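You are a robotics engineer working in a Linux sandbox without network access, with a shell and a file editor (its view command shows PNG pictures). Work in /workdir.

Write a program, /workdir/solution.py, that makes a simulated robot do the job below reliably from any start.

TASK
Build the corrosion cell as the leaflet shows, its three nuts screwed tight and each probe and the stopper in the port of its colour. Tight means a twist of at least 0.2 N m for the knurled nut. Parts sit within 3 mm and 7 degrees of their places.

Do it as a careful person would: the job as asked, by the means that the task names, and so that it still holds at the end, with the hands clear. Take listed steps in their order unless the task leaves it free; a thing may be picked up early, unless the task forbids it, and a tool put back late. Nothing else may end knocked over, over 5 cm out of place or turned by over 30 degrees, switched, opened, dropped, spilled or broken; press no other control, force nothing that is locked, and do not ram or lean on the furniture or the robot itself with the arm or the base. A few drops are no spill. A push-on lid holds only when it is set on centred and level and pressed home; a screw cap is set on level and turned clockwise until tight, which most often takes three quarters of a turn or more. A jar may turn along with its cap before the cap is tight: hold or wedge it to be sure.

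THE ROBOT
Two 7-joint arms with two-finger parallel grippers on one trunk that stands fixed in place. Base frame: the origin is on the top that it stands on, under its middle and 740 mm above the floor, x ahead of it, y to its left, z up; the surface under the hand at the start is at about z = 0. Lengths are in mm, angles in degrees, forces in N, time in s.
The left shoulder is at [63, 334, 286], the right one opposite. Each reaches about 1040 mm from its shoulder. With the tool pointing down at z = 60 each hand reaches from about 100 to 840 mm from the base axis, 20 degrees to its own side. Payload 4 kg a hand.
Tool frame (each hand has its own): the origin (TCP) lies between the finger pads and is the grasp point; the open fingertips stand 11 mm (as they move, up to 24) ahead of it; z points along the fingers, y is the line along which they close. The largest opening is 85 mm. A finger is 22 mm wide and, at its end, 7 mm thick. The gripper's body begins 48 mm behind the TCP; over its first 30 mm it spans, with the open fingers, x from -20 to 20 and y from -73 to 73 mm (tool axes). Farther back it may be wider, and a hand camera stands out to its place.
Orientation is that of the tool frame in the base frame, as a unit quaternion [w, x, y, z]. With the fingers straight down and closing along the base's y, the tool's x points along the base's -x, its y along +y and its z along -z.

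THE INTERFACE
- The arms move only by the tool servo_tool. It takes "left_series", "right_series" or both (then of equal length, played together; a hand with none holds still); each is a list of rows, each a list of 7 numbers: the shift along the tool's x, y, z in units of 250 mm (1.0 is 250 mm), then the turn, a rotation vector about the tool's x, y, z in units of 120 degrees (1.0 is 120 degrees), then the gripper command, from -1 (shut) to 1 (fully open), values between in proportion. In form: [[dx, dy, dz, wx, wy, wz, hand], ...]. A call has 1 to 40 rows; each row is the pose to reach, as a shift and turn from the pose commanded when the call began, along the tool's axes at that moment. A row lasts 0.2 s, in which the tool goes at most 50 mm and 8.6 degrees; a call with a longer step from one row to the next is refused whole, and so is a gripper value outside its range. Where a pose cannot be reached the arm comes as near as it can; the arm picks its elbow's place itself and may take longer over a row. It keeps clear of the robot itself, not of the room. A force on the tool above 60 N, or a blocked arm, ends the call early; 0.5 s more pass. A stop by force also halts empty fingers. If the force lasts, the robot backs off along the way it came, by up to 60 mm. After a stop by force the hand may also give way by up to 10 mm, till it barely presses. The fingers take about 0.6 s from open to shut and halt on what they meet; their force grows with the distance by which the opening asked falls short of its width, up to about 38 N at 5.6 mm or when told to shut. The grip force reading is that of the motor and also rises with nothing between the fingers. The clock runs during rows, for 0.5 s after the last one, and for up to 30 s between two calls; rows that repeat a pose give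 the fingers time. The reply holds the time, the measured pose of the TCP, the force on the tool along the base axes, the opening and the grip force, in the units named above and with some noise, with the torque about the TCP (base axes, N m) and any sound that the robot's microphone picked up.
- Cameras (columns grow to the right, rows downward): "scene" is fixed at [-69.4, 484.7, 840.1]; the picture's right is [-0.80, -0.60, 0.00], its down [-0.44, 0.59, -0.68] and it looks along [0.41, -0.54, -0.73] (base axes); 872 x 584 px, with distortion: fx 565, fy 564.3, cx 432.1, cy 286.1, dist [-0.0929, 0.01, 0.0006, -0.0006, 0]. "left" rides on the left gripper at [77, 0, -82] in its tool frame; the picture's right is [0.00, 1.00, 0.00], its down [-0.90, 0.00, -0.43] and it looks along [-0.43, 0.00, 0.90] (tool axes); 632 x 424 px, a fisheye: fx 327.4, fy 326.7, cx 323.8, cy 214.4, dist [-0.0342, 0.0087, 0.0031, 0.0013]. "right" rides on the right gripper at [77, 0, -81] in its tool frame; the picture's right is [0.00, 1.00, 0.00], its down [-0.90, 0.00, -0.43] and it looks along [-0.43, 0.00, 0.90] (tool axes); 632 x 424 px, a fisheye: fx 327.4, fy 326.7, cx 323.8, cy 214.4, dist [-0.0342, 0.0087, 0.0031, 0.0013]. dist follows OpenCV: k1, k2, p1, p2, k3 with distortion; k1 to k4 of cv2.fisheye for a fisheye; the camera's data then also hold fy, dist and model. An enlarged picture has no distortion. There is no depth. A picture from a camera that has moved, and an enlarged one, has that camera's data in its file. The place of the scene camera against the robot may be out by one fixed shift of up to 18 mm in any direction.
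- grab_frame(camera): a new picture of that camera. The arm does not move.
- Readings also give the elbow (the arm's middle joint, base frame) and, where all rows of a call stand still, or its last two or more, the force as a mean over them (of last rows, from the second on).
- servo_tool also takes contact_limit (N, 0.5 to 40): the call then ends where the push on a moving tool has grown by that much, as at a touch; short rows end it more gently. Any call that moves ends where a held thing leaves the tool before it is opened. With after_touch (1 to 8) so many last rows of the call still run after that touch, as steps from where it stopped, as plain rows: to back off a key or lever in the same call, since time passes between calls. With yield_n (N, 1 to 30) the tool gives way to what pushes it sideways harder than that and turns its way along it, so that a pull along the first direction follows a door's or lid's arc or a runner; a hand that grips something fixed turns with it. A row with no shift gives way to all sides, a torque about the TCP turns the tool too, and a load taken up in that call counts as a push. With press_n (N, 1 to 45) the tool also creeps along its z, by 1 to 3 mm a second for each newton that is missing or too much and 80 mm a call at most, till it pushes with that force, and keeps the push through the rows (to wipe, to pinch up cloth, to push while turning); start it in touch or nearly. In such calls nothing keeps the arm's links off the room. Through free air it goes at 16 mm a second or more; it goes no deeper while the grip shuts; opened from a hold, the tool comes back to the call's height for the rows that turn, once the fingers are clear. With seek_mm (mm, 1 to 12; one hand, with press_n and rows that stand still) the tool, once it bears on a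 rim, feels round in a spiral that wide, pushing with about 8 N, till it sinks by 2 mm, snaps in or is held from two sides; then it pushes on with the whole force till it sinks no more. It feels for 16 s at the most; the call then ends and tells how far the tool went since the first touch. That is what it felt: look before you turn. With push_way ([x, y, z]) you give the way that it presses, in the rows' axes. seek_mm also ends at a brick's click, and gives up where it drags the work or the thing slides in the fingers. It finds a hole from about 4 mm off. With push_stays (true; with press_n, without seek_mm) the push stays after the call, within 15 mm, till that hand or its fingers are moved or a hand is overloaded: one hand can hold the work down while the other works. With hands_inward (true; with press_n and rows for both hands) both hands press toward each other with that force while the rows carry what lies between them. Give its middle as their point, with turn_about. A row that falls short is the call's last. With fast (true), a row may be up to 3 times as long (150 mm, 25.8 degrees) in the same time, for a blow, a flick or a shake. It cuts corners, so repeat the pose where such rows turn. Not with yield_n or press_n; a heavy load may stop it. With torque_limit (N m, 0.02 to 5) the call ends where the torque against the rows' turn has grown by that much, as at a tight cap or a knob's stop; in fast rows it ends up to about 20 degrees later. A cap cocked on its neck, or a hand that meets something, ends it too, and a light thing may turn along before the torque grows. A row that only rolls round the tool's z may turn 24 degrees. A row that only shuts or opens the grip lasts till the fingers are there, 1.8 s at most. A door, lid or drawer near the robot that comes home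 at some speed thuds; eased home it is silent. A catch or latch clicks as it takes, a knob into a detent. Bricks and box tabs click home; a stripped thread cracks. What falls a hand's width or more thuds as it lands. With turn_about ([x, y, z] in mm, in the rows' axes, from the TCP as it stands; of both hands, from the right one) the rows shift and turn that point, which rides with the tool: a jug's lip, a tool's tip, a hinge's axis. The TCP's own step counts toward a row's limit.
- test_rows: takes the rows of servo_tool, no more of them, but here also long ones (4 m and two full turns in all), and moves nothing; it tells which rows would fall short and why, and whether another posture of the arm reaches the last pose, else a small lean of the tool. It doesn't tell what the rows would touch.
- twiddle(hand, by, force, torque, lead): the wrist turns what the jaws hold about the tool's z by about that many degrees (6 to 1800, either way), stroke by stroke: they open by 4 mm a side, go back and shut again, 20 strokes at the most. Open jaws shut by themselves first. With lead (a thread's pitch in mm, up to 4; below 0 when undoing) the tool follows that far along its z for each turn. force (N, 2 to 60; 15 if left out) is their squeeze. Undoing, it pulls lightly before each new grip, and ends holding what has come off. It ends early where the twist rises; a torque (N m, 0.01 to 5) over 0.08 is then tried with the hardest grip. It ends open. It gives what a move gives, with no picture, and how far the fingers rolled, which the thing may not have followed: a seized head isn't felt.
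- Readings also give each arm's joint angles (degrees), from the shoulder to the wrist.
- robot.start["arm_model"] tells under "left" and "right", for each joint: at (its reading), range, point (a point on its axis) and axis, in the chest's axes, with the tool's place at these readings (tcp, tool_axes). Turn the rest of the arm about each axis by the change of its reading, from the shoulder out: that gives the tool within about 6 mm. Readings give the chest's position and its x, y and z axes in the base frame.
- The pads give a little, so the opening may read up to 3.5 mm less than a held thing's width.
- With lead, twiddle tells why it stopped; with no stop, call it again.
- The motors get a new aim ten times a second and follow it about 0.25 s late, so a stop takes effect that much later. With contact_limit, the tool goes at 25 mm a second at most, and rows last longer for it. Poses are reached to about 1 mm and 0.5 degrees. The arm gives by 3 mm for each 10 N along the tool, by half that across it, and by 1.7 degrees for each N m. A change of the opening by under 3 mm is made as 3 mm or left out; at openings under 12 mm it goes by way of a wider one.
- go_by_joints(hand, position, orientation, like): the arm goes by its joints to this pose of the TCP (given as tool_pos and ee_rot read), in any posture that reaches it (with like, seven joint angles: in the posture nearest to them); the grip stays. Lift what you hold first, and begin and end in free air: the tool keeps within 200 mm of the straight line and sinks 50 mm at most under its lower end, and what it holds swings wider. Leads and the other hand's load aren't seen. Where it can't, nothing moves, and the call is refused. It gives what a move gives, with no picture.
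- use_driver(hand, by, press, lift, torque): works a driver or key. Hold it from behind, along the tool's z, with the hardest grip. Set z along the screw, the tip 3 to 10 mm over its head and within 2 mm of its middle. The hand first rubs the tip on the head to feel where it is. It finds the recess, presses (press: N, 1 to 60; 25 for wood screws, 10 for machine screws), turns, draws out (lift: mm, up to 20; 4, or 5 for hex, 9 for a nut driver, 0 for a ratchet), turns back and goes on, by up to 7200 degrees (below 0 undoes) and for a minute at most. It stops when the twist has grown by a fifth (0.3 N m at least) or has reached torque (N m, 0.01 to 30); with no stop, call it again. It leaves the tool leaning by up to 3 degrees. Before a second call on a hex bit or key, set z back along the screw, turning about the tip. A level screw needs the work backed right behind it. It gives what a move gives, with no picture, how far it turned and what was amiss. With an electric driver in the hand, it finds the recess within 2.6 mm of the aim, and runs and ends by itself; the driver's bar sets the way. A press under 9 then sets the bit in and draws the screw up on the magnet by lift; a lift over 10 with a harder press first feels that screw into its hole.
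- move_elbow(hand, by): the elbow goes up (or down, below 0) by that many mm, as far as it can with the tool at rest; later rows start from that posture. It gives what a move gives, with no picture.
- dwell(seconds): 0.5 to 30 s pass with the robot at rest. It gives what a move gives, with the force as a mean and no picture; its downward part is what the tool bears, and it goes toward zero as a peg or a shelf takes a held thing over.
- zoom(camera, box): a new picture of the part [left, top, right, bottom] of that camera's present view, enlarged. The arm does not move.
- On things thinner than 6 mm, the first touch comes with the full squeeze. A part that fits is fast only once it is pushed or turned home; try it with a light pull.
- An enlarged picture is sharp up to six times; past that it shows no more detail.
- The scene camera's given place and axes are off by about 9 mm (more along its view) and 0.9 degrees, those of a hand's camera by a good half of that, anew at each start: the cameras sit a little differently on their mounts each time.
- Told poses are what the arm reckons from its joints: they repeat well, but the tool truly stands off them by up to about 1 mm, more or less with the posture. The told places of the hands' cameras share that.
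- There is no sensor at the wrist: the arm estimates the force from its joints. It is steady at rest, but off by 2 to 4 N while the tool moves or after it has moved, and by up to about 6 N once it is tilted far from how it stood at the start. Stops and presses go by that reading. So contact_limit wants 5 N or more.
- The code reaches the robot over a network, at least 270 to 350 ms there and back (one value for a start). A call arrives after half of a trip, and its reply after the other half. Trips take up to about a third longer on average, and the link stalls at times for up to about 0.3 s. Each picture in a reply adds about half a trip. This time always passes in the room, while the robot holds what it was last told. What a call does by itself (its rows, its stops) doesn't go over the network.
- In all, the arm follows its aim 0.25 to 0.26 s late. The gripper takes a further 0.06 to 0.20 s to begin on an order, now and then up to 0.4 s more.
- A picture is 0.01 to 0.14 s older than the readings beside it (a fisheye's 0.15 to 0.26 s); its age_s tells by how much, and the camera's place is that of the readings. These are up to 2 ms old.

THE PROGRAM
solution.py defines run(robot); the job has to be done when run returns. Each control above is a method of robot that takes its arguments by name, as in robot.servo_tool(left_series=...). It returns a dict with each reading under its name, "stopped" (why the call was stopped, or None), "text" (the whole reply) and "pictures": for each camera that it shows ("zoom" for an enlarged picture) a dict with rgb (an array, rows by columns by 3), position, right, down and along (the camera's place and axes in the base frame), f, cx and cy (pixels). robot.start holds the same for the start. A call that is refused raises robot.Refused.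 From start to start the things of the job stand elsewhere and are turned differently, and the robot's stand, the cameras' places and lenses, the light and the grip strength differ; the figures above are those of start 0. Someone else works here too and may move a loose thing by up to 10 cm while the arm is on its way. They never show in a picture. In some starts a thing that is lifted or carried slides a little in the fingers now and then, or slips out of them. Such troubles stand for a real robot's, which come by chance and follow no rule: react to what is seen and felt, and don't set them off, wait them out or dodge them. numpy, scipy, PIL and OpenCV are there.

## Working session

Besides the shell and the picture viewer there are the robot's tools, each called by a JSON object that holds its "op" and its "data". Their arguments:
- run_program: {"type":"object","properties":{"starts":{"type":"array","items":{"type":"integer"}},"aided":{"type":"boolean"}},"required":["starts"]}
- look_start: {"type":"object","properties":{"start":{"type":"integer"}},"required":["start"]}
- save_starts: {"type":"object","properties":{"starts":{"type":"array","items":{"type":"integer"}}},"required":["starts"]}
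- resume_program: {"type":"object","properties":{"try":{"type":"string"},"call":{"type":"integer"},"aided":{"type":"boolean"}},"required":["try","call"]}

Start 0 reads:
clock: 0.0
left_tool_pos: [460.3, 8.0, 405.9]
left_ee_rot: [0.001, 0.0, 1.0, -0.001]
left_wrist_force: [0.0, 0.0, 0.0]
left_torque: [0.0, 0.0, 0.0]
left_width: 85.2
left_grasp_force: 0.1
left_joint angles: [35.4, 29.4, -6.9, 49.3, 3.5, 101.4, 139.1]
left_elbow: [231.0, 215.2, 653.1]
right_tool_pos: [385.6, -470.1, 339.4]
right_ee_rot: [0.0, 0.001, 1.0, 0.0]
right_wrist_force: [0.0, 0.0, 0.0]
right_torque: [0.0, 0.0, 0.0]
right_width: 85.2
right_grasp_force: 0.0
right_joint angles: [3.2, 6.0, 30.2, 94.8, -3.1, 79.9, -152.7]
right_elbow: [108.0, -333.9, 703.8]
chest position: [0.0, 0.0, 285.8]
chest axes: [[1.0, -0.0004, 0.0], [0.0004, 1.0, 0.0], [0.0, 0.0, 1.0]]
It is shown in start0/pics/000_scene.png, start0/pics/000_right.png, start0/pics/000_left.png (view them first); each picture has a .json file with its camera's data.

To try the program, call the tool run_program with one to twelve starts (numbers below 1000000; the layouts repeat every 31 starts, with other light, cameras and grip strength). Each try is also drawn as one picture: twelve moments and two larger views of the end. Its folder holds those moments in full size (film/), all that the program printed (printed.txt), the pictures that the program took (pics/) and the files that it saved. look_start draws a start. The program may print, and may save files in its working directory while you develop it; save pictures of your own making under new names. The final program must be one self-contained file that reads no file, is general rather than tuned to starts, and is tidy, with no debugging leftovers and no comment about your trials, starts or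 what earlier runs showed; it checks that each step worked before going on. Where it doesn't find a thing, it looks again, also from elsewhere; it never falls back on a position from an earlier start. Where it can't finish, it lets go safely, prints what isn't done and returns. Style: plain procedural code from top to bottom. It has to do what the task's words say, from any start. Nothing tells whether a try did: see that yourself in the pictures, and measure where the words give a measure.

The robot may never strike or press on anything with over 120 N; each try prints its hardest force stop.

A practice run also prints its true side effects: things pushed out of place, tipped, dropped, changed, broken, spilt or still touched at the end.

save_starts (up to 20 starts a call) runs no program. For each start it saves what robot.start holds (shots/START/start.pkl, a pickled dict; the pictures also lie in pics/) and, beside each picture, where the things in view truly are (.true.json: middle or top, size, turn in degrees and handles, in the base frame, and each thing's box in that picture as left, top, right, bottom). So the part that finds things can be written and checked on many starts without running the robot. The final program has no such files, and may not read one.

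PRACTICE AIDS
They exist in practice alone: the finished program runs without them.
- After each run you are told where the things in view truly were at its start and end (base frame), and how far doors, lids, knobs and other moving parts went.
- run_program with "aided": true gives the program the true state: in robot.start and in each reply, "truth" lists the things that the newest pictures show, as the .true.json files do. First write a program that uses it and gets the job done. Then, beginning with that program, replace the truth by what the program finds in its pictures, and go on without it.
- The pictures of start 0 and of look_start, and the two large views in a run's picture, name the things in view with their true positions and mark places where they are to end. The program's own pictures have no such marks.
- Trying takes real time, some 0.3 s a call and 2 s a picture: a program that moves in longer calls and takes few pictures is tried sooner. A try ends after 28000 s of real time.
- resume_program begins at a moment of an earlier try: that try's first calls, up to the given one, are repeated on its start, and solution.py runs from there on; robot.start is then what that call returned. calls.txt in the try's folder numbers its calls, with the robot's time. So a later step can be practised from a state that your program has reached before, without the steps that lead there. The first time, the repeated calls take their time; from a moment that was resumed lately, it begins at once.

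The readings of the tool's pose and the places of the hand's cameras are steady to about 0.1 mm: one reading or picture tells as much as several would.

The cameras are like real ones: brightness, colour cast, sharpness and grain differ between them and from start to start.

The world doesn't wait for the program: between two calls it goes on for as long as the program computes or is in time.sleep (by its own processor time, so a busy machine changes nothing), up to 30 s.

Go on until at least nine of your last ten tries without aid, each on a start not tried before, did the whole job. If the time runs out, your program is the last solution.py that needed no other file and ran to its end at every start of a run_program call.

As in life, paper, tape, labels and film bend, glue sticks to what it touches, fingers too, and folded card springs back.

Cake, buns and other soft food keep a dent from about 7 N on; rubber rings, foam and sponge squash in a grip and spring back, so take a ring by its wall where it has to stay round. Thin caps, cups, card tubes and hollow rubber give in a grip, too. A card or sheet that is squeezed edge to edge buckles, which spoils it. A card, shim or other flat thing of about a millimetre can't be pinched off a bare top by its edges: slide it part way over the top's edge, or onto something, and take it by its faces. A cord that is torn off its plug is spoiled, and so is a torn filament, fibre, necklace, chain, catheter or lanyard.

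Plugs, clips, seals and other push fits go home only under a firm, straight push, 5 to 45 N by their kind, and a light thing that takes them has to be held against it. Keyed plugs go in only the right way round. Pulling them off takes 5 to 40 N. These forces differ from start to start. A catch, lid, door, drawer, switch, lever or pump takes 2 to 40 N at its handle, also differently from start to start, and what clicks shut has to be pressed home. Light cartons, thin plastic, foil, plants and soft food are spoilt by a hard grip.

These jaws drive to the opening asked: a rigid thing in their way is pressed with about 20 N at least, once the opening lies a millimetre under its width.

```bash
cd /workdir; ls -laR . | head -50; cat start0/pics/*.json | head -200; nproc; free -g; python3 -V; pip list 2>/dev/null
```

```text
.:
total 16
drwxr-xr-x  4 agent agent 4096 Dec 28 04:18 .
drwxr-xr-x 22 root  root  4096 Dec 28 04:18 ..
drwxr-xr-x  2 agent agent 4096 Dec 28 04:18 pics
drwxr-xr-x  3 agent agent 4096 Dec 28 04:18 start0

./pics:
total 8
drwxr-xr-x 2 agent agent 4096 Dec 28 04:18 .
drwxr-xr-x 4 agent agent 4096 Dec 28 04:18 ..

./start0:
total 12
drwxr-xr-x 3 agent agent 4096 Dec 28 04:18 .
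drwxr-xr-x 4 agent agent 4096 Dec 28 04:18 ..
drwxr-xr-x 2 agent agent 4096 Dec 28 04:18 pics

./start0/pics:
total 1488
drwxr-xr-x 2 agent agent   4096 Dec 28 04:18 .
drwxr-xr-x 3 agent agent   4096 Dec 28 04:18 ..
-rw-r--r-- 1 agent agent    265 Jan  1  1970 000_left.json
-rw-r--r-- 1 agent agent 392336 Jan  1  1970 000_left.png
-rw-r--r-- 1 agent agent    270 Jan  1  1970 000_right.json
-rw-r--r-- 1 agent agent 415023 Jan  1  1970 000_right.png
-rw-r--r-- 1 agent agent    273 Jan  1  1970 000_scene.json
-rw-r--r-- 1 agent agent 689638 Jan  1  1970 000_scene.png
{"position": [383.8, 8.2, 487.5], "right": [-0.0, 1.0, -0.0004], "down": [0.9024, 0.0001, 0.4309], "along": [0.4309, -0.0004, -0.9024], "f": 327.4, "cx": 323.8, "cy": 214.4, "fy": 326.7, "dist": [-0.0342, 0.0087, 0.0031, 0.0013], "model": "fisheye", "age_s": 0.258}{"position": [309.3, -470.6, 421.8], "right": [0.0015, 1.0, 0.0004], "down": [0.9026, -0.0015, 0.4306], "along": [0.4306, -0.0003, -0.9026], "f": 327.4, "cx": 323.8, "cy": 214.4, "fy": 326.7, "dist": [-0.0342, 0.0087, 0.0031, 0.0013], "model": "fisheye", "age_s": 0.186}{"position": [-69.4, 484.7, 840.1], "right": [-0.7998, -0.6003, 0.0], "down": [-0.4394, 0.5855, -0.6812], "along": [0.4089, -0.5448, -0.7321], "f": 565.0, "cx": 432.1, "cy": 286.1, "fy": 564.3, "dist": [-0.0929, 0.01, 0.0006, -0.0006, 0], "model": "radial", "age_s": 0.083}2
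               total        used        free      shared  buff/cache   available
Mem:               3           0           3           0           0           3
Swap:              0           0           0
Python 3.13.15
```

View /workdir/start0/pics/000_scene.png

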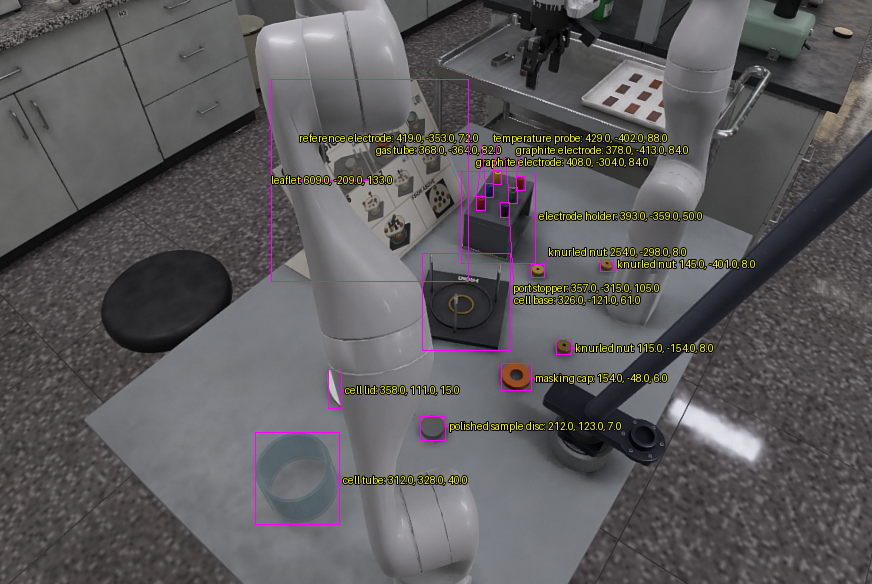

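View /workdir/start0/pics/000_right.png

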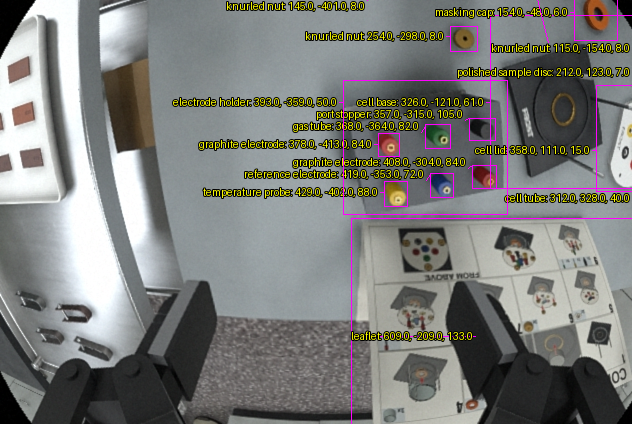

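View /workdir/start0/pics/000_left.png

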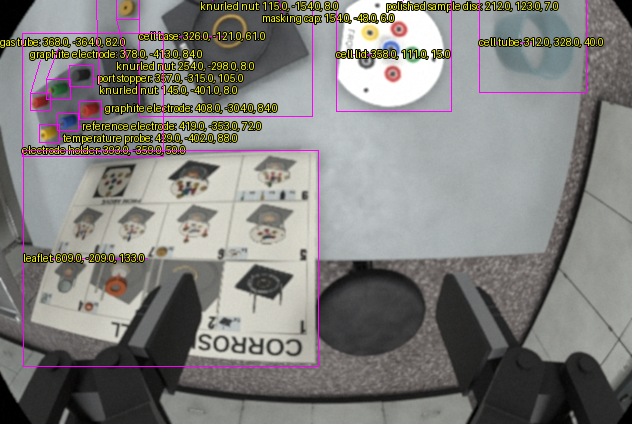

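{"op": "save_starts", "data": {"starts": [0,1,2,3,4,5,6,7,8,9,10,11,12,13,14,15,16,17,18,19]}}

```text
shots/0: start.pkl, pics/000_scene.true.json, pics/000_right.true.json, pics/000_left.true.json
shots/1: start.pkl, pics/000_scene.true.json, pics/000_right.true.json, pics/000_left.true.json
shots/2: start.pkl, pics/000_scene.true.json, pics/000_right.true.json, pics/000_left.true.json
shots/3: start.pkl, pics/000_scene.true.json, pics/000_right.true.json, pics/000_left.true.json
shots/4: start.pkl, pics/000_scene.true.json, pics/000_right.true.json, pics/000_left.true.json
shots/5: start.pkl, pics/000_scene.true.json, pics/000_right.true.json, pics/000_left.true.json
shots/6: start.pkl, pics/000_scene.true.json, pics/000_right.true.json, pics/000_left.true.json
shots/7: start.pkl, pics/000_scene.true.json, pics/000_right.true.json, pics/000_left.true.json
shots/8: start.pkl, pics/000_scene.true.json, pics/000_right.true.json, pics/000_left.true.json
shots/9: start.pkl, pics/000_scene.true.json, pics/000_right.true.json, pics/000_left.true.json
shots/10: start.pkl, pics/000_scene.true.json, pics/000_right.true.json, pics/000_left.true.json
shots/11: start.pkl, pics/000_scene.true.json, pics/000_right.true.json, pics/000_left.true.json
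shots/12: start.pkl, pics/000_scene.true.json, pics/000_right.true.json, pics/000_left.true.json
shots/13: start.pkl, pics/000_scene.true.json, pics/000_right.true.json, pics/000_left.true.json
shots/14: start.pkl, pics/000_scene.true.json, pics/000_right.true.json, pics/000_left.true.json
shots/15: start.pkl, pics/000_scene.true.json, pics/000_right.true.json, pics/000_left.true.json
shots/16: start.pkl, pics/000_scene.true.json, pics/000_right.true.json, pics/000_left.true.json
shots/17: start.pkl, pics/000_scene.true.json, pics/000_right.true.json, pics/000_left.true.json
shots/18: start.pkl, pics/000_scene.true.json, pics/000_right.true.json, pics/000_left.true.json
shots/19: start.pkl, pics/000_scene.true.json, pics/000_right.true.json, pics/000_left.true.json
```

```bash
cd /workdir; ls shots shots/0 shots/0/pics; cat shots/0/pics/*scene*.true.json; python3 -c "
import pickle
d=pickle.load(open('shots/0/start.pkl','rb'))
for k,v in d.items():
    if k!='pictures': print(k, v)
    else:
        for c in v: print(c, {kk:vv for kk,vv in v[c].items() if kk!='rgb'})
import numpy, scipy, cv2, PIL
print(numpy.__version__, scipy.__version__, cv2.__version__, PIL.__version__)
"
```

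```text
shots:
0
1
10
11
12
13
14
15
16
17
18
19
2
3
4
5
6
7
8
9

shots/0:
pics
start.pkl

shots/0/pics:
000_left.json
000_left.png
000_left.true.json
000_right.json
000_right.png
000_right.true.json
000_scene.json
000_scene.png
000_scene.true.json
{"time_s": 0.0, "things": [{"name": "cell base", "centre": [326.0, -121.0, 61.0], "size": [170.0, 170.0, 121.0], "yaw": 25.0, "tilt": 0, "foot_top_z": [0.0, 121.0], "box": [422, 253, 510, 350]}, {"name": "polished sample disc", "centre": [212.0, 123.0, 7.0], "size": [40.0, 40.0, 14.0], "yaw": 100.0, "tilt": 0, "foot_top_z": [0.0, 14.0], "box": [420, 416, 445, 440]}, {"name": "masking cap", "centre": [154.0, -48.0, 6.0], "size": [51.0, 51.0, 12.0], "yaw": -12.0, "tilt": 0, "foot_top_z": [0.0, 12.0], "box": [501, 363, 531, 390]}, {"name": "cell tube", "centre": [312.0, 328.0, 40.0], "size": [109.0, 109.0, 80.0], "yaw": 136.0, "tilt": 0, "foot_top_z": [0.0, 80.0], "box": [255, 432, 339, 524]}, {"name": "cell lid", "centre": [358.0, 111.0, 15.0], "size": [166.0, 149.0, 30.0], "yaw": -6.0, "tilt": 0, "foot_top_z": [0.0, 30.0], "box": [328, 369, 341, 408]}, {"name": "graphite electrode", "centre": [408.0, -304.0, 84.0], "size": [17.0, 17.0, 91.0], "yaw": -168.0, "tilt": 0, "foot_top_z": [38.0, 129.0], "box": [476, 196, 485, 210]}, {"name": "graphite electrode", "centre": [378.0, -413.0, 84.0], "size": [17.0, 17.0, 91.0], "yaw": -168.0, "tilt": 0, "foot_top_z": [38.0, 129.0], "box": [516, 176, 525, 190]}, {"name": "gas tube", "centre": [368.0, -364.0, 82.0], "size": [17.0, 17.0, 104.0], "yaw": -168.0, "tilt": 0, "foot_top_z": [30.0, 134.0], "box": [508, 187, 517, 203]}, {"name": "temperature probe", "centre": [429.0, -402.0, 88.0], "size": [17.0, 17.0, 83.0], "yaw": -168.0, "tilt": 0, "foot_top_z": [46.0, 129.0], "box": [493, 170, 501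, 184]}, {"name": "port stopper", "centre": [357.0, -315.0, 105.0], "size": [17.0, 17.0, 42.0], "yaw": -168.0, "tilt": 0, "foot_top_z": [84.0, 126.0], "box": [500, 202, 509, 217]}, {"name": "reference electrode", "centre": [419.0, -353.0, 72.0], "size": [17.0, 17.0, 115.0], "yaw": -168.0, "tilt": 0, "foot_top_z": [14.0, 129.0], "box": [485, 183, 493, 197]}, {"name": "knurled nut", "centre": [115.0, -154.0, 8.0], "size": [26.0, 26.0, 16.0], "yaw": -13.0, "tilt": 0, "foot_top_z": [0.0, 16.0], "box": [556, 339, 571, 354]}, {"name": "knurled nut", "centre": [254.0, -298.0, 8.0], "size": [26.0, 26.0, 16.0], "yaw": 35.0, "tilt": 0, "foot_top_z": [0.0, 16.0], "box": [531, 264, 544, 277]}, {"name": "knurled nut", "centre": [145.0, -401.0, 8.0], "size": [26.0, 26.0, 16.0], "yaw": 45.0, "tilt": 0, "foot_top_z": [0.0, 16.0], "box": [600, 259, 613, 271]}, {"name": "electrode holder", "centre": [393.0, -359.0, 50.0], "size": [164.0, 110.0, 100.0], "yaw": -78.0, "tilt": 0, "foot_top_z": [0.0, 100.0], "box": [461, 171, 535, 263]}, {"name": "leaflet", "centre": [609.0, -209.0, 133.0], "size": [420.0, 193.0, 265.0], "yaw": -89.0, "tilt": 0, "foot_top_z": [0.0, 265.0], "box": [271, 79, 468, 281]}]}stopped None
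text clock: 0.0
left_tool_pos: [460.3, 8.0, 405.9]
left_ee_rot: [0.001, 0.0, 1.0, -0.001]
left_wrist_force: [0.0, 0.0, 0.0]
left_torque: [0.0, 0.0, 0.0]
left_width: 85.2
left_grasp_force: 0.1
left_joint angles: [35.4, 29.4, -6.9, 49.3, 3.5, 101.4, 139.1]
left_elbow: [231.0, 215.2, 653.1]
right_tool_pos: [385.6, -470.1, 339.4]
right_ee_rot: [0.0, 0.001, 1.0, 0.0]
right_wrist_force: [0.0, 0.0, 0.0]
right_torque: [0.0, 0.0, 0.0]
right_width: 85.2
right_grasp_force: 0.0
right_joint angles: [3.2, 6.0, 30.2, 94.8, -3.1, 79.9, -152.7]
right_elbow: [108.0, -333.9, 703.8]
chest position: [0.0, 0.0, 285.8]
chest axes: [[1.0, -0.0004, 0.0], [0.0004, 1.0, 0.0], [0.0, 0.0, 1.0]]
clock 0.0
left_tool_pos [460.3, 8.0, 405.9]
left_ee_rot [0.001, 0.0, 1.0, -0.001]
left_wrist_force [0.0, 0.0, 0.0]
left_torque [0.0, 0.0, 0.0]
left_width 85.2
left_grasp_force 0.1
left_joint angles [35.4, 29.4, -6.9, 49.3, 3.5, 101.4, 139.1]
left_elbow [231.0, 215.2, 653.1]
right_tool_pos [385.6, -470.1, 339.4]
right_ee_rot [0.0, 0.001, 1.0, 0.0]
right_wrist_force [0.0, 0.0, 0.0]
right_torque [0.0, 0.0, 0.0]
right_width 85.2
right_grasp_force 0.0
right_joint angles [3.2, 6.0, 30.2, 94.8, -3.1, 79.9, -152.7]
right_elbow [108.0, -333.9, 703.8]
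chest position [0.0, 0.0, 285.8]
chest axes [[1.0, -0.0004, 0.0], [0.0004, 1.0, 0.0], [0.0, 0.0, 1.0]]
scene {'position': array([-69.4, 484.7, 840.1]), 'right': array([-0.7998, -0.6003,  0.    ]), 'down': array([-0.4394,  0.5855, -0.6812]), 'along': array([ 0.4089, -0.5448, -0.7321]), 'f': 565.0, 'cx': 432.1, 'cy': 286.1, 'fy': 564.3, 'dist': array([-0.0929,  0.01  ,  0.0006, -0.0006,  0.    ]), 'model': 'radial', 'age_s': 0.083}
right {'position': array([ 309.3, -470.6,  421.8]), 'right': array([1.5e-03, 1.0e+00, 4.0e-04]), 'down': array([ 0.9026, -0.0015,  0.4306]), 'along': array([ 4.306e-01, -3.000e-04, -9.026e-01]), 'f': 327.4, 'cx': 323.8, 'cy': 214.4, 'fy': 326.7, 'dist': array([-0.0342,  0.0087,  0.0031,  0.0013]), 'model': 'fisheye', 'age_s': 0.186}
left {'position': array([383.8,   8.2, 487.5]), 'right': array([-0.e+00,  1.e+00, -4.e-04]), 'down': array([9.024e-01, 1.000e-04, 4.309e-01]), 'along': array([ 4.309e-01, -4.000e-04, -9.024e-01]), 'f': 327.4, 'cx': 323.8, 'cy': 214.4, 'fy': 326.7, 'dist': array([-0.0342,  0.0087,  0.0031,  0.0013]), 'model': 'fisheye', 'age_s': 0.258}
arm_model {'left': {'at': [35.45, 29.42, -6.92, 49.27, 3.45, 101.39, 139.15], 'range': [[-175.0, 175.0], [-126.0, 126.0], [-175.0, 175.0], [2.0, 145.0], [-175.0, 175.0], [-117.0, 117.0], [-175.0, 175.0]], 'point': [[60.0, 330.0, -128.3], [63.1, 334.4, 0.0], [151.0, 279.6, 183.3], [231.0, 214.9, 366.9], [381.4, 76.7, 408.7], [459.9, 8.8, 429.8], [459.9, 8.5, 262.3]], 'axis': [[0.0, 0.0, -1.0], [0.58, 0.8146, 0.0], [0.4002, -0.2849, 0.871], [0.6612, 0.7479, -0.0592], [0.742, -0.6403, 0.1989], [0.6533, 0.7571, -0.0001], [0.0009, -0.001, -1.0]], 'slides': [False, False, False, False, False, False, False], 'tcp': [460.1, 8.3, 120.3], 'tool_axes': [[-1.0, -0.0011, -0.0009], [-0.0011, 1.0, -0.001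], [0.0009, -0.001, -1.0]]}, 'right': {'at': [3.22, 6.03, 30.16, 94.83, -3.08, 79.94, -152.7], 'range': [[-175.0, 175.0], [-126.0, 126.0], [-175.0, 175.0], [2.0, 145.0], [-175.0, 175.0], [-117.0, 117.0], [-175.0, 175.0]], 'point': [[60.0, -330.0, -128.3], [60.3, -335.4, 0.0], [82.7, -340.5, 209.3], [107.7, -333.6, 418.1], [292.8, -422.1, 381.5], [385.6, -469.9, 363.0], [385.7, -469.7, 195.6]], 'axis': [[0.0, 0.0, 1.0], [-0.0562, 0.9984, 0.0], [-0.1049, -0.0059, -0.9945], [0.4502, 0.8913, -0.0528], [-0.8747, 0.4522, 0.1743], [0.4592, 0.8883, 0.0001], [-0.0005, 0.0001, 1.0]], 'slides': [False, False, False, False, False, False, False], 'tcp': [385.8, -469.7, 53.5], 'tool_axes': [[-1.0, 0.0006, -0.0005], [0.0006, 1.0, -0.0001], [0.0005, -0.0001, -1.0]]}}
2.3.5 1.16.1 4.12.0 12.3.0
```

```bash
cd /workdir; python3 -c "
import json,pickle
for s in range(20):
    t={}
    for c in ['scene','left','right']:
        for th in json.load(open(f'shots/{s}/pics/000_{c}.true.json'))['things']:
            t[(th['name'],tuple(th['centre']))]=th
    d=pickle.load(open(f'shots/{s}/start.pkl','rb'))
    print('---',s,d['left_tool_pos'],d['right_tool_pos'],d['chest position'],d['pictures']['scene']['position'], d['pictures']['scene']['f'], d['pictures']['left']['f'],d['pictures']['left']['model'],d['pictures']['left']['rgb'].shape,d['pictures']['scene']['rgb'].shape)
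    print('; '.join(f\"{k[0][:12]} {[int(x) for x in k[1]]} {int(v['yaw'])}\" for k,v in t.items() if 'electrode' not in k[0] and 'gas' not in k[0] and 'temp' not in k[0] and 'stopper' not in k[0] or 'holder' in k[0]))
"
python3 -c "
from PIL import Image
W=Image.new('RGB',(872*3//1,584*2))
for i in range(6):
    W.paste(Image.open(f'/workdir/shots/{i+1}/pics/000_scene.png'),((i%3)*872,(i//3)*584))
W.resize((1962,876)).save('/workdir/pics/m1.png')
"
```

```text
--- 0 [460.3, 8.0, 405.9] [385.6, -470.1, 339.4] [0.0, 0.0, 285.8] [-69.4 484.7 840.1] 565.0 327.4 fisheye (424, 632, 3) (584, 872, 3)
cell base [326, -121, 61] 25; polished sam [212, 123, 7] 100; masking cap [154, -48, 6] -12; cell tube [312, 328, 40] 136; cell lid [358, 111, 15] -6; knurled nut [115, -154, 8] -13; knurled nut [254, -298, 8] 35; knurled nut [145, -401, 8] 45; electrode ho [393, -359, 50] -78; leaflet [609, -209, 133] -89
--- 1 [477.8, 404.6, 355.1] [374.3, -41.1, 354.8] [0.1, 0.1, 286.0] [-120.2 -377.5  813.4] 659.4 327.4 fisheye (424, 632, 3) (584, 872, 3)
cell base [324, 163, 61] -23; polished sam [254, 546, 7] -86; masking cap [108, 520, 6] 48; cell tube [224, 366, 40] -55; cell lid [454, 487, 15] -54; knurled nut [168, 222, 8] 26; knurled nut [466, 66, 8] -97; knurled nut [115, 2, 8] 29; electrode ho [315, -92, 50] -59; leaflet [604, 85, 133] -90
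--- 2 [360.0, 110.5, 378.4] [398.1, -230.7, 371.1] [0.0, 0.1, 285.7] [-198.4 -417.8  814.7] 730.5 327.4 fisheye (424, 632, 3) (584, 872, 3)
cell base [203, 45, 61] -90; polished sam [201, 376, 7] 137; masking cap [291, 333, 6] -64; cell tube [171, 219, 40] -18; cell lid [486, 277, 15] 114; knurled nut [367, 14, 8] 41; knurled nut [453, -151, 8] 129; knurled nut [166, -73, 8] -97; electrode ho [294, -174, 50] -118; leaflet [604, -65, 133] -90
--- 3 [455.9, -58.2, 406.1] [342.8, -524.7, 391.9] [0.1, -0.2, 285.8] [-153.7  400.9  847.4] 630.3 327.4 fisheye (424, 632, 3) (584, 872, 3)
cell base [295, -236, 61] -72; polished sam [261, 158, 7] 77; masking cap [358, 117, 6] 12; cell tube [152, -1, 40] -7; cell lid [536, 61, 15] -54; knurled nut [98, -463, 8] 102; knurled nut [440, -338, 8] 79; knurled nut [93, -220, 8] -69; electrode ho [286, -458, 50] -80; leaflet [601, -324, 133] -90
--- 4 [543.3, -8.7, 339.1] [361.4, -458.6, 384.7] [0.1, 0.2, 285.7] [-322.6  663.1 1044.7] 730.5 327.4 fisheye (424, 632, 3) (584, 872, 3)
cell base [310, -98, 61] 94; polished sam [139, -64, 7] -139; masking cap [292, 317, 6] 82; cell tube [154, 168, 40] 79; cell lid [437, 105, 15] -4; knurled nut [414, -345, 8] -17; knurled nut [98, -197, 8] -44; knurled nut [154, -356, 8] -30; leaflet [583, -253, 133] -92; electrode ho [262, -342, 50] -75
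--- 5 [414.4, 198.0, 306.7] [355.5, -124.6, 389.0] [-0.0, -0.1, 285.9] [-260.2  579.8  928.3] 675.5 327.4 fisheye (424, 632, 3) (584, 872, 3)
cell base [296, 93, 61] -89; polished sam [362, 513, 7] 15; masking cap [242, 495, 6] 146; cell tube [43, 150, 40] 179; cell lid [505, 346, 15] 108; knurled nut [219, -221, 8] 27; knurled nut [442, 38, 8] 91; knurled nut [194, -58, 8] -141; electrode ho [321, -107, 50] -87; leaflet [595, -74, 133] -87
--- 6 [439.5, 320.1, 334.8] [367.2, -82.0, 388.0] [-0.0, -0.0, 285.9] [ -55.5 -837.   956.3] 730.5 327.4 fisheye (424, 632, 3) (584, 872, 3)
cell base [249, 68, 61] 154; polished sam [451, 182, 7] 43; masking cap [56, 430, 6] 38; cell tube [291, 423, 40] -87; cell lid [490, 373, 15] 108; knurled nut [467, -127, 8] -136; knurled nut [422, 64, 8] -132; knurled nut [181, -164, 8] 111; electrode ho [307, -169, 50] -109; leaflet [604, -15, 133] -90
--- 7 [335.1, 170.2, 401.2] [437.3, -142.9, 329.0] [-0.1, 0.0, 285.7] [  -2.7   28.1 1182.2] 629.3 327.4 fisheye (424, 632, 3) (584, 872, 3)
cell base [341, 172, 61] 155; polished sam [126, 410, 7] -115; masking cap [291, 446, 6] 26; cell tube [59, 137, 40] 75; cell lid [522, 450, 15] 53; knurled nut [438, -37, 8] 63; knurled nut [174, -9, 8] -77; knurled nut [129, -129, 8] -100; electrode ho [303, -119, 50] -76; leaflet [588, -28, 133] -84
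--- 8 [537.2, 79.0, 334.1] [390.3, -243.9, 383.8] [0.0, -0.0, 285.9] [-148.9 -367.8  978.4] 730.5 327.4 fisheye (424, 632, 3) (584, 872, 3)
cell base [298, -13, 61] -85; polished sam [199, 343, 7] -21; masking cap [366, 256, 6] 76; cell tube [209, 208, 40] -41; cell lid [499, 289, 15] 99; knurled nut [154, -18, 8] 23; knurled nut [426, -77, 8] 91; knurled nut [314, -373, 8] -13; electrode ho [363, -212, 50] -94; leaflet [567, -136, 133] -93
--- 9 [360.8, 106.5, 382.5] [384.9, -252.0, 373.9] [-0.2, -0.1, 285.7] [-180.   461.   792.6] 659.3 327.4 fisheye (424, 632, 3) (584, 872, 3)
cell base [283, -1, 61] 177; polished sam [233, 148, 7] -86; masking cap [131, 138, 6] -67; cell tube [331, 264, 40] -22; cell lid [524, 249, 15] 91; knurled nut [405, 146, 8] -27; knurled nut [426, -98, 8] 134; knurled nut [249, -317, 8] 72; electrode ho [358, -267, 50] -94; leaflet [564, -104, 133] -88
--- 10 [541.9, 42.9, 325.1] [370.6, -272.2, 330.5] [0.0, 0.0, 285.8] [  53.2   55.1 1046.2] 576.8 327.4 fisheye (424, 632, 3) (584, 872, 3)
cell base [279, -41, 61] 176; polished sam [42, 202, 7] -112; masking cap [282, 282, 6] -135; cell tube [228, 165, 40] 12; cell lid [429, 210, 15] -90; knurled nut [126, -87, 8] -40; knurled nut [442, -72, 8] -98; knurled nut [453, -212, 8] -118; leaflet [604, -115, 133] -90; electrode ho [242, -280, 50] -71
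--- 11 [351.4, 482.9, 373.9] [370.7, 63.7, 277.2] [-0.1, -0.1, 285.7] [-708.3 1002.3  470.6] 730.5 327.4 fisheye (424, 632, 3) (584, 872, 3)
cell base [235, 211, 61] -66; polished sam [276, 564, 7] -126; masking cap [320, 381, 6] -164; cell tube [137, 534, 40] -91; cell lid [487, 392, 15] -76; knurled nut [371, -158, 8] -123; knurled nut [205, -171, 8] -27; knurled nut [99, -127, 8] -120; electrode ho [275, -14, 50] -112; leaflet [596, -20, 133] -86
--- 12 [536.8, 85.7, 301.9] [416.3, -350.2, 338.8] [0.1, -0.0, 285.8] [  71.1 -449.9  936.7] 604.6 327.4 fisheye (424, 632, 3) (584, 872, 3)
cell base [306, -40, 61] -88; polished sam [112, 190, 7] -14; masking cap [326, 364, 6] -119; cell tube [300, 150, 40] 99; cell lid [500, 252, 15] 3; knurled nut [80, -11, 8] 157; knurled nut [175, -49, 8] 15; knurled nut [386, -259, 8] -59; leaflet [594, -69, 133] -88; electrode ho [279, -277, 50] -86
--- 13 [365.2, 89.0, 362.8] [465.6, -280.1, 349.0] [-0.0, 0.0, 285.6] [ -61.5   56.6 1090.9] 722.2 327.4 fisheye (424, 632, 3) (584, 872, 3)
cell base [376, 10, 61] 75; polished sam [264, 240, 7] 172; masking cap [200, 117, 6] 88; cell tube [248, 343, 40] -99; cell lid [466, 302, 15] 118; knurled nut [226, 27, 8] 10; knurled nut [89, -218, 8] -157; knurled nut [370, -380, 8] -13; electrode ho [386, -205, 50] -101; leaflet [602, -98, 133] -90
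--- 14 [457.4, -50.1, 389.7] [402.5, -416.0, 399.7] [-0.1, -0.2, 286.0] [-232.9  335.8  845.8] 548.4 327.4 fisheye (424, 632, 3) (584, 872, 3)
cell base [277, -112, 61] 7; polished sam [119, 202, 7] 41; masking cap [199, 203, 6] -114; cell tube [124, 74, 40] 7; cell lid [373, 123, 15] -104; knurled nut [446, -398, 8] 94; knurled nut [214, -360, 8] -14; knurled nut [141, -214, 8] 68; electrode ho [337, -397, 50] -90; leaflet [612, -222, 133] -91
--- 15 [360.9, 105.9, 379.3] [373.1, -269.2, 374.6] [-0.0, -0.0, 285.7] [  35.7   10.8 1080.1] 676.7 327.4 fisheye (424, 632, 3) (584, 872, 3)
cell base [212, 30, 61] 15; polished sam [328, 368, 7] -52; masking cap [130, 427, 6] 159; cell tube [202, 233, 40] 163; cell lid [505, 274, 15] 97; knurled nut [355, 15, 8] 91; knurled nut [433, -77, 8] 65; knurled nut [341, -271, 8] -62; electrode ho [220, -237, 50] -66; leaflet [581, -95, 133] -92
--- 16 [542.2, 36.3, 301.3] [463.3, -284.6, 323.3] [0.0, -0.2, 285.9] [-110.4  441.9  924. ] 560.7 327.4 fisheye (424, 632, 3) (584, 872, 3)
cell base [299, 10, 61] -88; polished sam [109, 104, 7] 85; masking cap [205, 435, 6] -82; cell tube [232, 262, 40] -166; cell lid [454, 276, 15] -126; knurled nut [387, -347, 8] 19; knurled nut [251, -328, 8] -80; knurled nut [459, -14, 8] -171; leaflet [604, -74, 133] -88; electrode ho [345, -189, 50] -93
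--- 17 [359.5, 112.0, 356.4] [411.8, -205.0, 318.1] [0.1, 0.1, 285.7] [  33.3  -28.7 1106.1] 730.5 327.4 fisheye (424, 632, 3) (584, 872, 3)
cell base [308, 95, 61] -99; polished sam [227, 461, 7] -123; masking cap [354, 458, 6] -111; cell tube [225, 312, 40] 12; cell lid [504, 349, 15] 10; knurled nut [125, 42, 8] -130; knurled nut [342, -342, 8] 9; knurled nut [157, -88, 8] 13; electrode ho [319, -147, 50] -72; leaflet [587, -75, 133] -84
--- 18 [542.6, -24.1, 313.4] [313.9, -443.9, 389.3] [-0.1, -0.1, 285.7] [-447.2   66.1  757.3] 595.5 327.4 fisheye (424, 632, 3) (584, 872, 3)
cell base [338, -136, 61] 137; polished sam [115, -37, 7] 118; masking cap [-55, -71, 6] -42; cell tube [61, -143, 40] 113; cell lid [194, 108, 15] 79; knurled nut [426, -451, 8] -132; knurled nut [242, -264, 8] -40; knurled nut [517, -203, 8] -51; leaflet [586, -40, 133] -47; electrode ho [480, -310, 50] -54
--- 19 [368.0, 78.7, 336.8] [451.0, -302.9, 345.1] [-0.1, -0.1, 285.7] [ -29.2 -492.5  925.6] 730.5 327.4 fisheye (424, 632, 3) (584, 872, 3)
cell base [208, -33, 61] 24; polished sam [380, 171, 7] -21; masking cap [281, 355, 6] -34; cell tube [205, 163, 40] -14; cell lid [544, 205, 15] 87; knurled nut [375, 106, 8] -26; knurled nut [430, 10, 8] 140; knurled nut [327, -416, 8] -48; electrode ho [416, -191, 50] -93; leaflet [593, -148, 133] -92
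```

View /workdir/pics/m1.png

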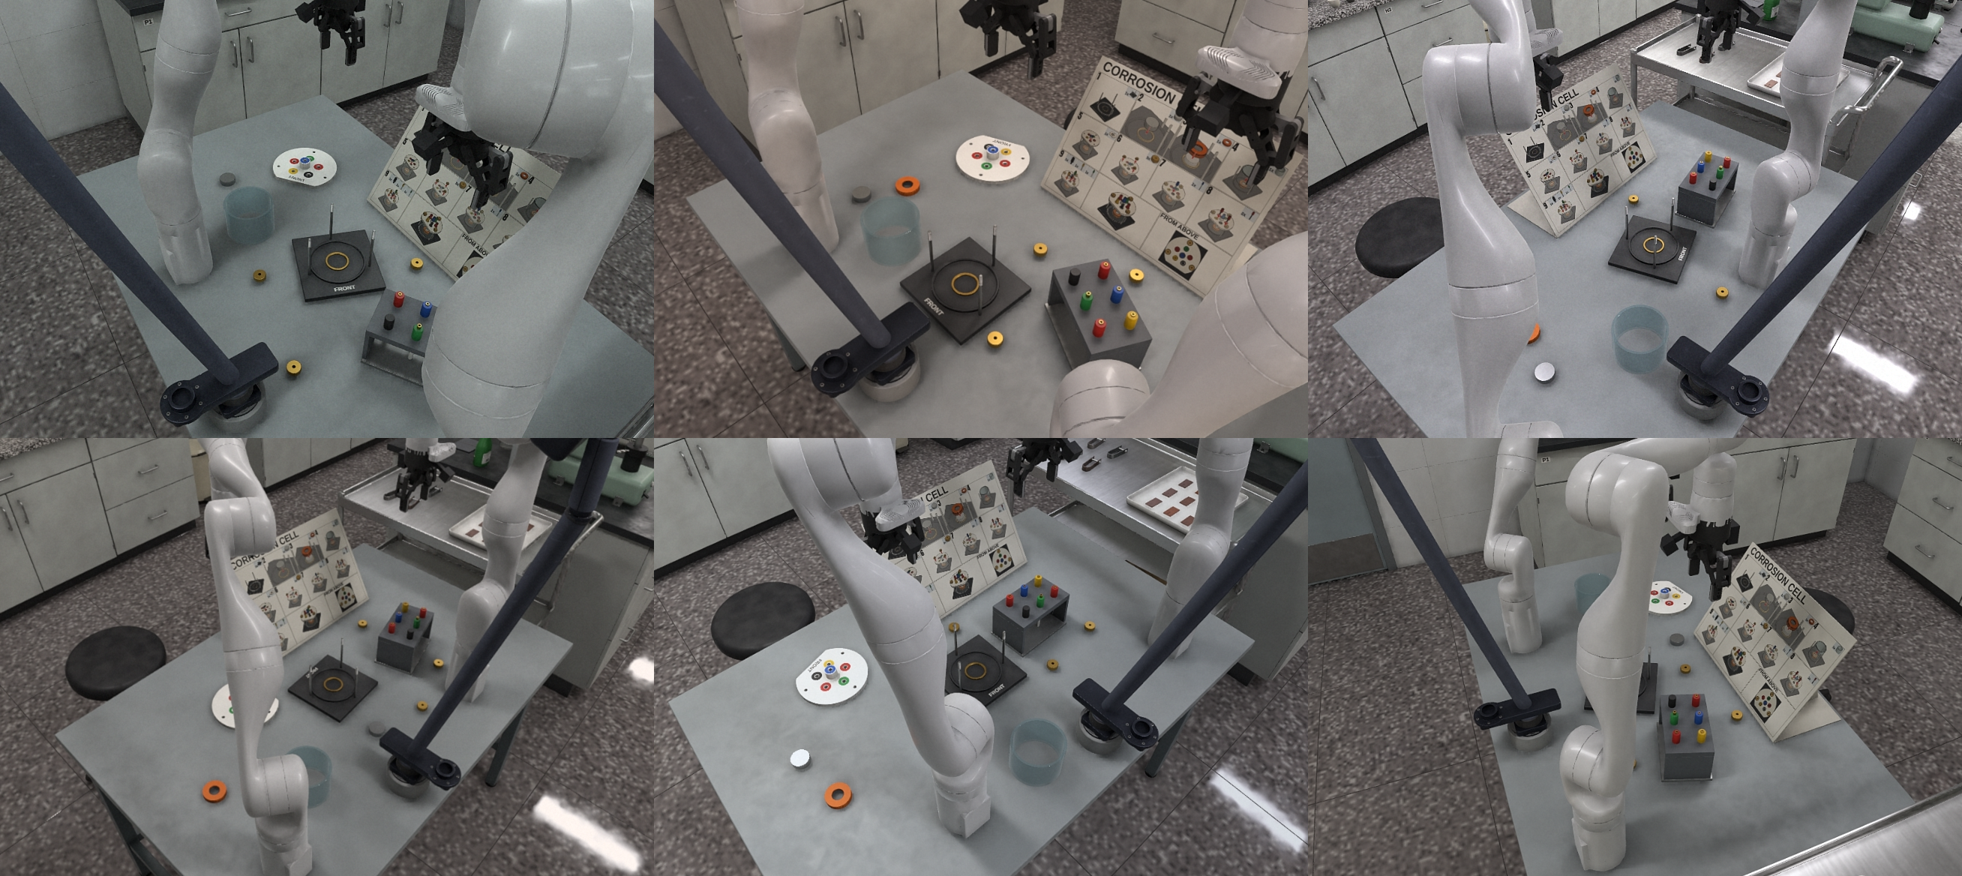

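```bash
cd /workdir; mkdir -p dev; cat > dev/base.py <<'EOF'
import numpy as np, cv2, math, os
from scipy.spatial.transform import Rotation as Rot

def q2R(q):
    return Rot.from_quat([q[1], q[2], q[3], q[0]]).as_matrix()
def down(yaw):
    c, s = math.cos(math.radians(yaw)), math.sin(math.radians(yaw))
    return np.array([[c, -s, 0], [s, c, 0], [0, 0, 1]]) @ np.diag([-1., 1, -1])
class S: pass
def init(robot):
    S.robot = robot; S.last = robot.start
    S.p = {h: np.array(robot.start[h + '_tool_pos'], float) for h in ('left', 'right')}
    S.R = {h: q2R(robot.start[h + '_ee_rot']) for h in ('left', 'right')}
    S.g = {'left': 1., 'right': 1.}
def move(h, p, R=None, g=None, step=45, **kw):
    p = np.array(p, float); R = S.R[h] if R is None else R
    if g is not None: S.g[h] = g
    d = S.R[h].T @ (p - S.p[h]); w = Rot.from_matrix(S.R[h].T @ R).as_rotvec(degrees=True)
    n = int(max(1, math.ceil(np.linalg.norm(d) / step), math.ceil(np.linalg.norm(w) / 8)))
    rows = [list(d * k / n / 250) + list(w * k / n / 120) + [S.g[h]] for k in range(1, n + 1)]
    rows += [rows[-1]] * 2
    r = S.robot.servo_tool(**{h + '_series': [[float(x) for x in r] for r in rows]}, **kw)
    S.p[h] = p; S.R[h] = R; S.last = r
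    print(h, 'to', np.round(p, 1), '->', r[h + '_tool_pos'], r['stopped'])
    return r
EOF
cat dev/base.py > solution.py; cat >> solution.py <<'EOF'
def run(robot):
    init(robot)
    print(os.getcwd(), os.listdir('.'))
    # leaflet centre 609,-209,133 ; face normal towards -x and up
    n = np.array([-0.81, 0, 0.59])
    c = np.array([609, -209, 133.])
    # camera along = -n ; camera right = -y (upright) or +y (upside down)
    Rc = np.array([[0, -0.9026, -0.4306], [1, 0, 0], [0, -0.4306, 0.9026]])  # columns right, down, along in tool axes
    along = -n; right = np.array([0, 1., 0]); dn = np.cross(along, right)
    R = np.column_stack([right, dn, along]) @ Rc.T
    U,_,Vt=np.linalg.svd(R); R=U@Vt
    cam = c + n * 330
    p = cam - R @ np.array([77, 0, -81.])
    move('left', [460, 250, 405])
    r = move('right', p, R)
    print(r['text']); print(r.keys()); print(r['pictures'].keys())
    r = robot.grab_frame(camera='right')
    print(r['text'])
    move('right', p + R @ np.array([60, 0, 0.]), R)
    r = robot.grab_frame(camera='right')
    for box in ([100,60,330,250],[300,60,530,250],[100,200,330,390],[300,200,530,390]):
        r = robot.zoom(camera='right', box=box)
        print(r['text'], {k: v for k, v in r['pictures']['zoom'].items() if k != 'rgb'}, r['pictures']['zoom']['rgb'].shape)
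EOF
```

```text
(no output)
```

{"op": "run_program", "data": {"starts": [0]}}

```text
start 0: the program ran to its end; ended at 11 s after 9 calls; force stops 0; side effects: none; picture: runs/002_start0/film.png
truly, at the start (base frame, mm): cell base middle [326.0, -121.0, 61.0], turned 25.0 degrees; polished sample disc middle [212.0, 123.0, 7.0], turned 100.0 degrees; masking cap middle [154.0, -48.0, 6.0], turned -12.0 degrees; cell tube middle [312.0, 328.0, 40.0], turned 136.0 degrees; cell lid middle [358.0, 111.0, 15.0], turned -6.0 degrees; graphite electrode middle [408.0, -304.0, 84.0], turned -168.0 degrees; graphite electrode middle [378.0, -413.0, 84.0], turned -168.0 degrees; gas tube middle [368.0, -364.0, 82.0], turned -168.0 degrees; temperature probe middle [429.0, -402.0, 88.0], turned -168.0 degrees; port stopper middle [357.0, -315.0, 105.0], turned -168.0 degrees; reference electrode middle [419.0, -353.0, 72.0], turned -168.0 degrees; knurled nut middle [115.0, -154.0, 8.0], turned -13.0 degrees; knurled nut middle [254.0, -298.0, 8.0], turned 35.0 degrees; knurled nut middle [145.0, -401.0, 8.0], turned 45.0 degrees; electrode holder middle [393.0, -359.0, 50.0], turned -78.0 degrees; leaflet middle [609.0, -209.0, 133.0], turned -89.0 degrees
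truly, at the end (base frame, mm): cell base middle [326.0, -121.0, 61.0], turned 25.0 degrees; polished sample disc middle [212.0, 123.0, 7.0], turned 100.0 degrees; masking cap middle [154.0, -48.0, 6.0], turned -12.0 degrees; cell tube middle [312.0, 328.0, 40.0], turned 136.0 degrees; cell lid middle [358.0, 111.0, 15.0], turned -6.0 degrees; graphite electrode middle [408.0, -304.0, 84.0], turned -168.0 degrees; graphite electrode middle [378.0, -413.0, 84.0], turned -168.0 degrees; gas tube middle [368.0, -364.0, 82.0], turned -168.0 degrees; temperature probe middle [429.0, -402.0, 88.0], turned -168.0 degrees; port stopper middle [357.0, -315.0, 105.0], turned -168.0 degrees; reference electrode middle [419.0, -353.0, 72.0], turned -168.0 degrees; knurled nut middle [115.0, -154.0, 8.0], turned -13.0 degrees; knurled nut middle [254.0, -298.0, 8.0], turned 35.0 degrees; knurled nut middle [145.0, -401.0, 8.0], turned 45.0 degrees; electrode holder middle [393.0, -359.0, 50.0], turned -78.0 degrees; leaflet middle [609.0, -209.0, 133.0], turned -89.0 degrees
250.5, 405.1]
left_ee_rot: [0.0, 0.0, 1.0, -0.001]
left_wrist_force: [0.4, -1.9, -1.3]
left_mean force: [0.45, -1.87, -1.21]
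left_torque: [0.44, 0.05, 0.09]
left_width: 85.2
left_grasp_force: 0.1
left_joint angles: [8.0, 13.0, -4.0, 73.7, 0.9, 93.4, 168.0]
left_elbow: [154.1, 322.1, 696.1]
right_tool_pos: [448.2, -208.8, 292.7]
right_ee_rot: [0.246, 0.001, 0.969, 0.001]
right_wrist_force: [-2.1, 0.1, -0.6]
right_mean force: [-2.06, 0.64, -0.82]
right_torque: [-0.04, -0.22, 0.14]
right_width: 85.2
right_grasp_force: 0.1
right_joint angles: [-75.3, -22.7, -75.8, 116.9, -29.7, 42.5, -167.7]
right_elbow: [7.0, -169.9, 672.0]
right joints allow a turn about the tool's z of: [40.0, -360.0]
chest position: [0.0, 0.0, 285.8]
chest axes: [[1.0, 0.0, 0.0], [0.0, 1.0, 0.0], [0.0, 0.0, 1.0]]
dict_keys(['stopped', 'text', 'clock', 'left_tool_pos', 'left_ee_rot', 'left_wrist_force', 'left_mean force', 'left_torque', 'left_width', 'left_grasp_force', 'left_joint angles', 'left_elbow', 'right_tool_pos', 'right_ee_rot', 'right_wrist_force', 'right_mean force', 'right_torque', 'right_width', 'right_grasp_force', 'right_joint angles', 'right_elbow', "right joints allow a turn about the tool's z of", 'chest position', 'chest axes', 'pictures'])
dict_keys([])
taken
right to [ 395.2 -209.   264.6] -> [395.1, -208.8, 264.3] None
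2.03 times; it has an f, cx and cy of its own {'position': array([ 289.4, -209.9,  300.7]), 'right': array([8.0e-04, 1.0e+00, 3.8e-03]), 'down': array([ 0.5881, -0.0036,  0.8089]), 'along': array([ 0.8089,  0.0015, -0.5881]), 'f': 664.7, 'cx': 618.1, 'cy': 485.3, 'age_s': 0.192} (632, 632, 3)
2.13 times; it has an f, cx and cy of its own {'position': array([ 289.4, -209.9,  300.7]), 'right': array([8.0e-04, 1.0e+00, 3.7e-03]), 'down': array([ 0.5881, -0.0036,  0.8089]), 'along': array([ 0.8089,  0.0015, -0.5881]), 'f': 698.2, 'cx': 55.3, 'cy': 487.3, 'age_s': 0.192} (632, 632, 3)
1.96 times; it has an f, cx and cy of its own {'position': array([ 289.4, -209.9,  300.7]), 'right': array([9.0e-04, 1.0e+00, 3.6e-03]), 'down': array([ 0.588 , -0.0035,  0.8089]), 'along': array([ 0.8089,  0.0014, -0.588 ]), 'f': 641.2, 'cx': 618.1, 'cy': 90.0, 'age_s': 0.181} (632, 632, 3)
2.06 times; it has an f, cx and cy of its own {'position': array([ 289.4, -209.9,  300.7]), 'right': array([9.0e-04, 1.0e+00, 3.6e-03]), 'down': array([ 0.588 , -0.0035,  0.8089]), 'along': array([ 0.8089,  0.0014, -0.588 ]), 'f': 674.9, 'cx': 55.0, 'cy': 87.1, 'age_s': 0.171} (632, 632, 3)
```

```bash
cd /workdir; ls -R runs/002_start0; head -c 1500 runs/002_start0/printed.txt; cat runs/002_start0/calls.txt
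```

```text
runs/002_start0:
calls.txt
film
film.png
pics
printed.txt
solution.py

runs/002_start0/film:
00_0s.png
01_0s.png
02_0s.png
03_6s.png
04_6s.png
05_6s.png
06_6s.png
07_6s.png
08_6s.png
09_11s.png
10_11s.png
11_11s.png

runs/002_start0/pics:
000_left.json
000_left.png
000_right.json
000_right.png
000_scene.json
000_scene.png
004_right.json
004_right.png
006_right.json
006_right.png
007_zoom.json
007_zoom.png
008_zoom.json
008_zoom.png
009_zoom.json
009_zoom.png
010_zoom.json
010_zoom.png
/workdir/runs/002_start0 ['.link', 'solution.py', 'printed.txt', 'pics']
left to [460. 250. 405.] -> [459.6, 250.3, 405.1] None
right to [ 448.  -209.   293.1] -> [448.2, -208.8, 292.7] None
clock: 6.5
left_tool_pos: [459.6, 250.5, 405.1]
left_ee_rot: [0.0, 0.0, 1.0, -0.001]
left_wrist_force: [0.4, -1.9, -1.3]
left_mean force: [0.45, -1.87, -1.21]
left_torque: [0.44, 0.05, 0.09]
left_width: 85.2
left_grasp_force: 0.1
left_joint angles: [8.0, 13.0, -4.0, 73.7, 0.9, 93.4, 168.0]
left_elbow: [154.1, 322.1, 696.1]
right_tool_pos: [448.2, -208.8, 292.7]
right_ee_rot: [0.246, 0.001, 0.969, 0.001]
right_wrist_force: [-2.1, 0.1, -0.6]
right_mean force: [-2.06, 0.64, -0.82]
right_torque: [-0.04, -0.22, 0.14]
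right_width: 85.2
right_grasp_force: 0.1
right_joint angles: [-75.3, -22.7, -75.8, 116.9, -29.7, 42.5, -167.7]
right_elbow: [7.0, -169.9, 672.0]
right joints allow a turn about the tool's z of: [40.0, -360.0]
chest position: [0.0, 0.0, 285.8]
chest axes: [[1.0, 0.0, 0.0], [0.0, 1.0, 0.0], [0.0, 0.0, 1.0]]
dict_keys(['stopped', 'text', 'clock', 'left_tool_pos', 'left_ee_rot', 'left_wrist_force', 'left_mean force', 'left_torque', 'left_width', 'left_grasp_force', 'left_joint angles', 'left_elbow', 'right_tool_pos', 'right_ee_rot', 'right_wrist_force', 'right_mean force', 'right_torque', 'right_width', 'right_grasp_force', 'right_joint angles', 'right_elbow', "right joints allow a turn about the tool's z of", 'chest position', 'chest axes', 'pictures'])
dict_keys([])
taken
right to [1 2.3 s servo_tool
2 6.5 s servo_tool
3 6.8 s grab_frame
4 8.6 s servo_tool
5 8.9 s grab_frame
6 9.4 s zoom
7 9.9 s zoom
8 10.4 s zoom
9 10.9 s zoom
```

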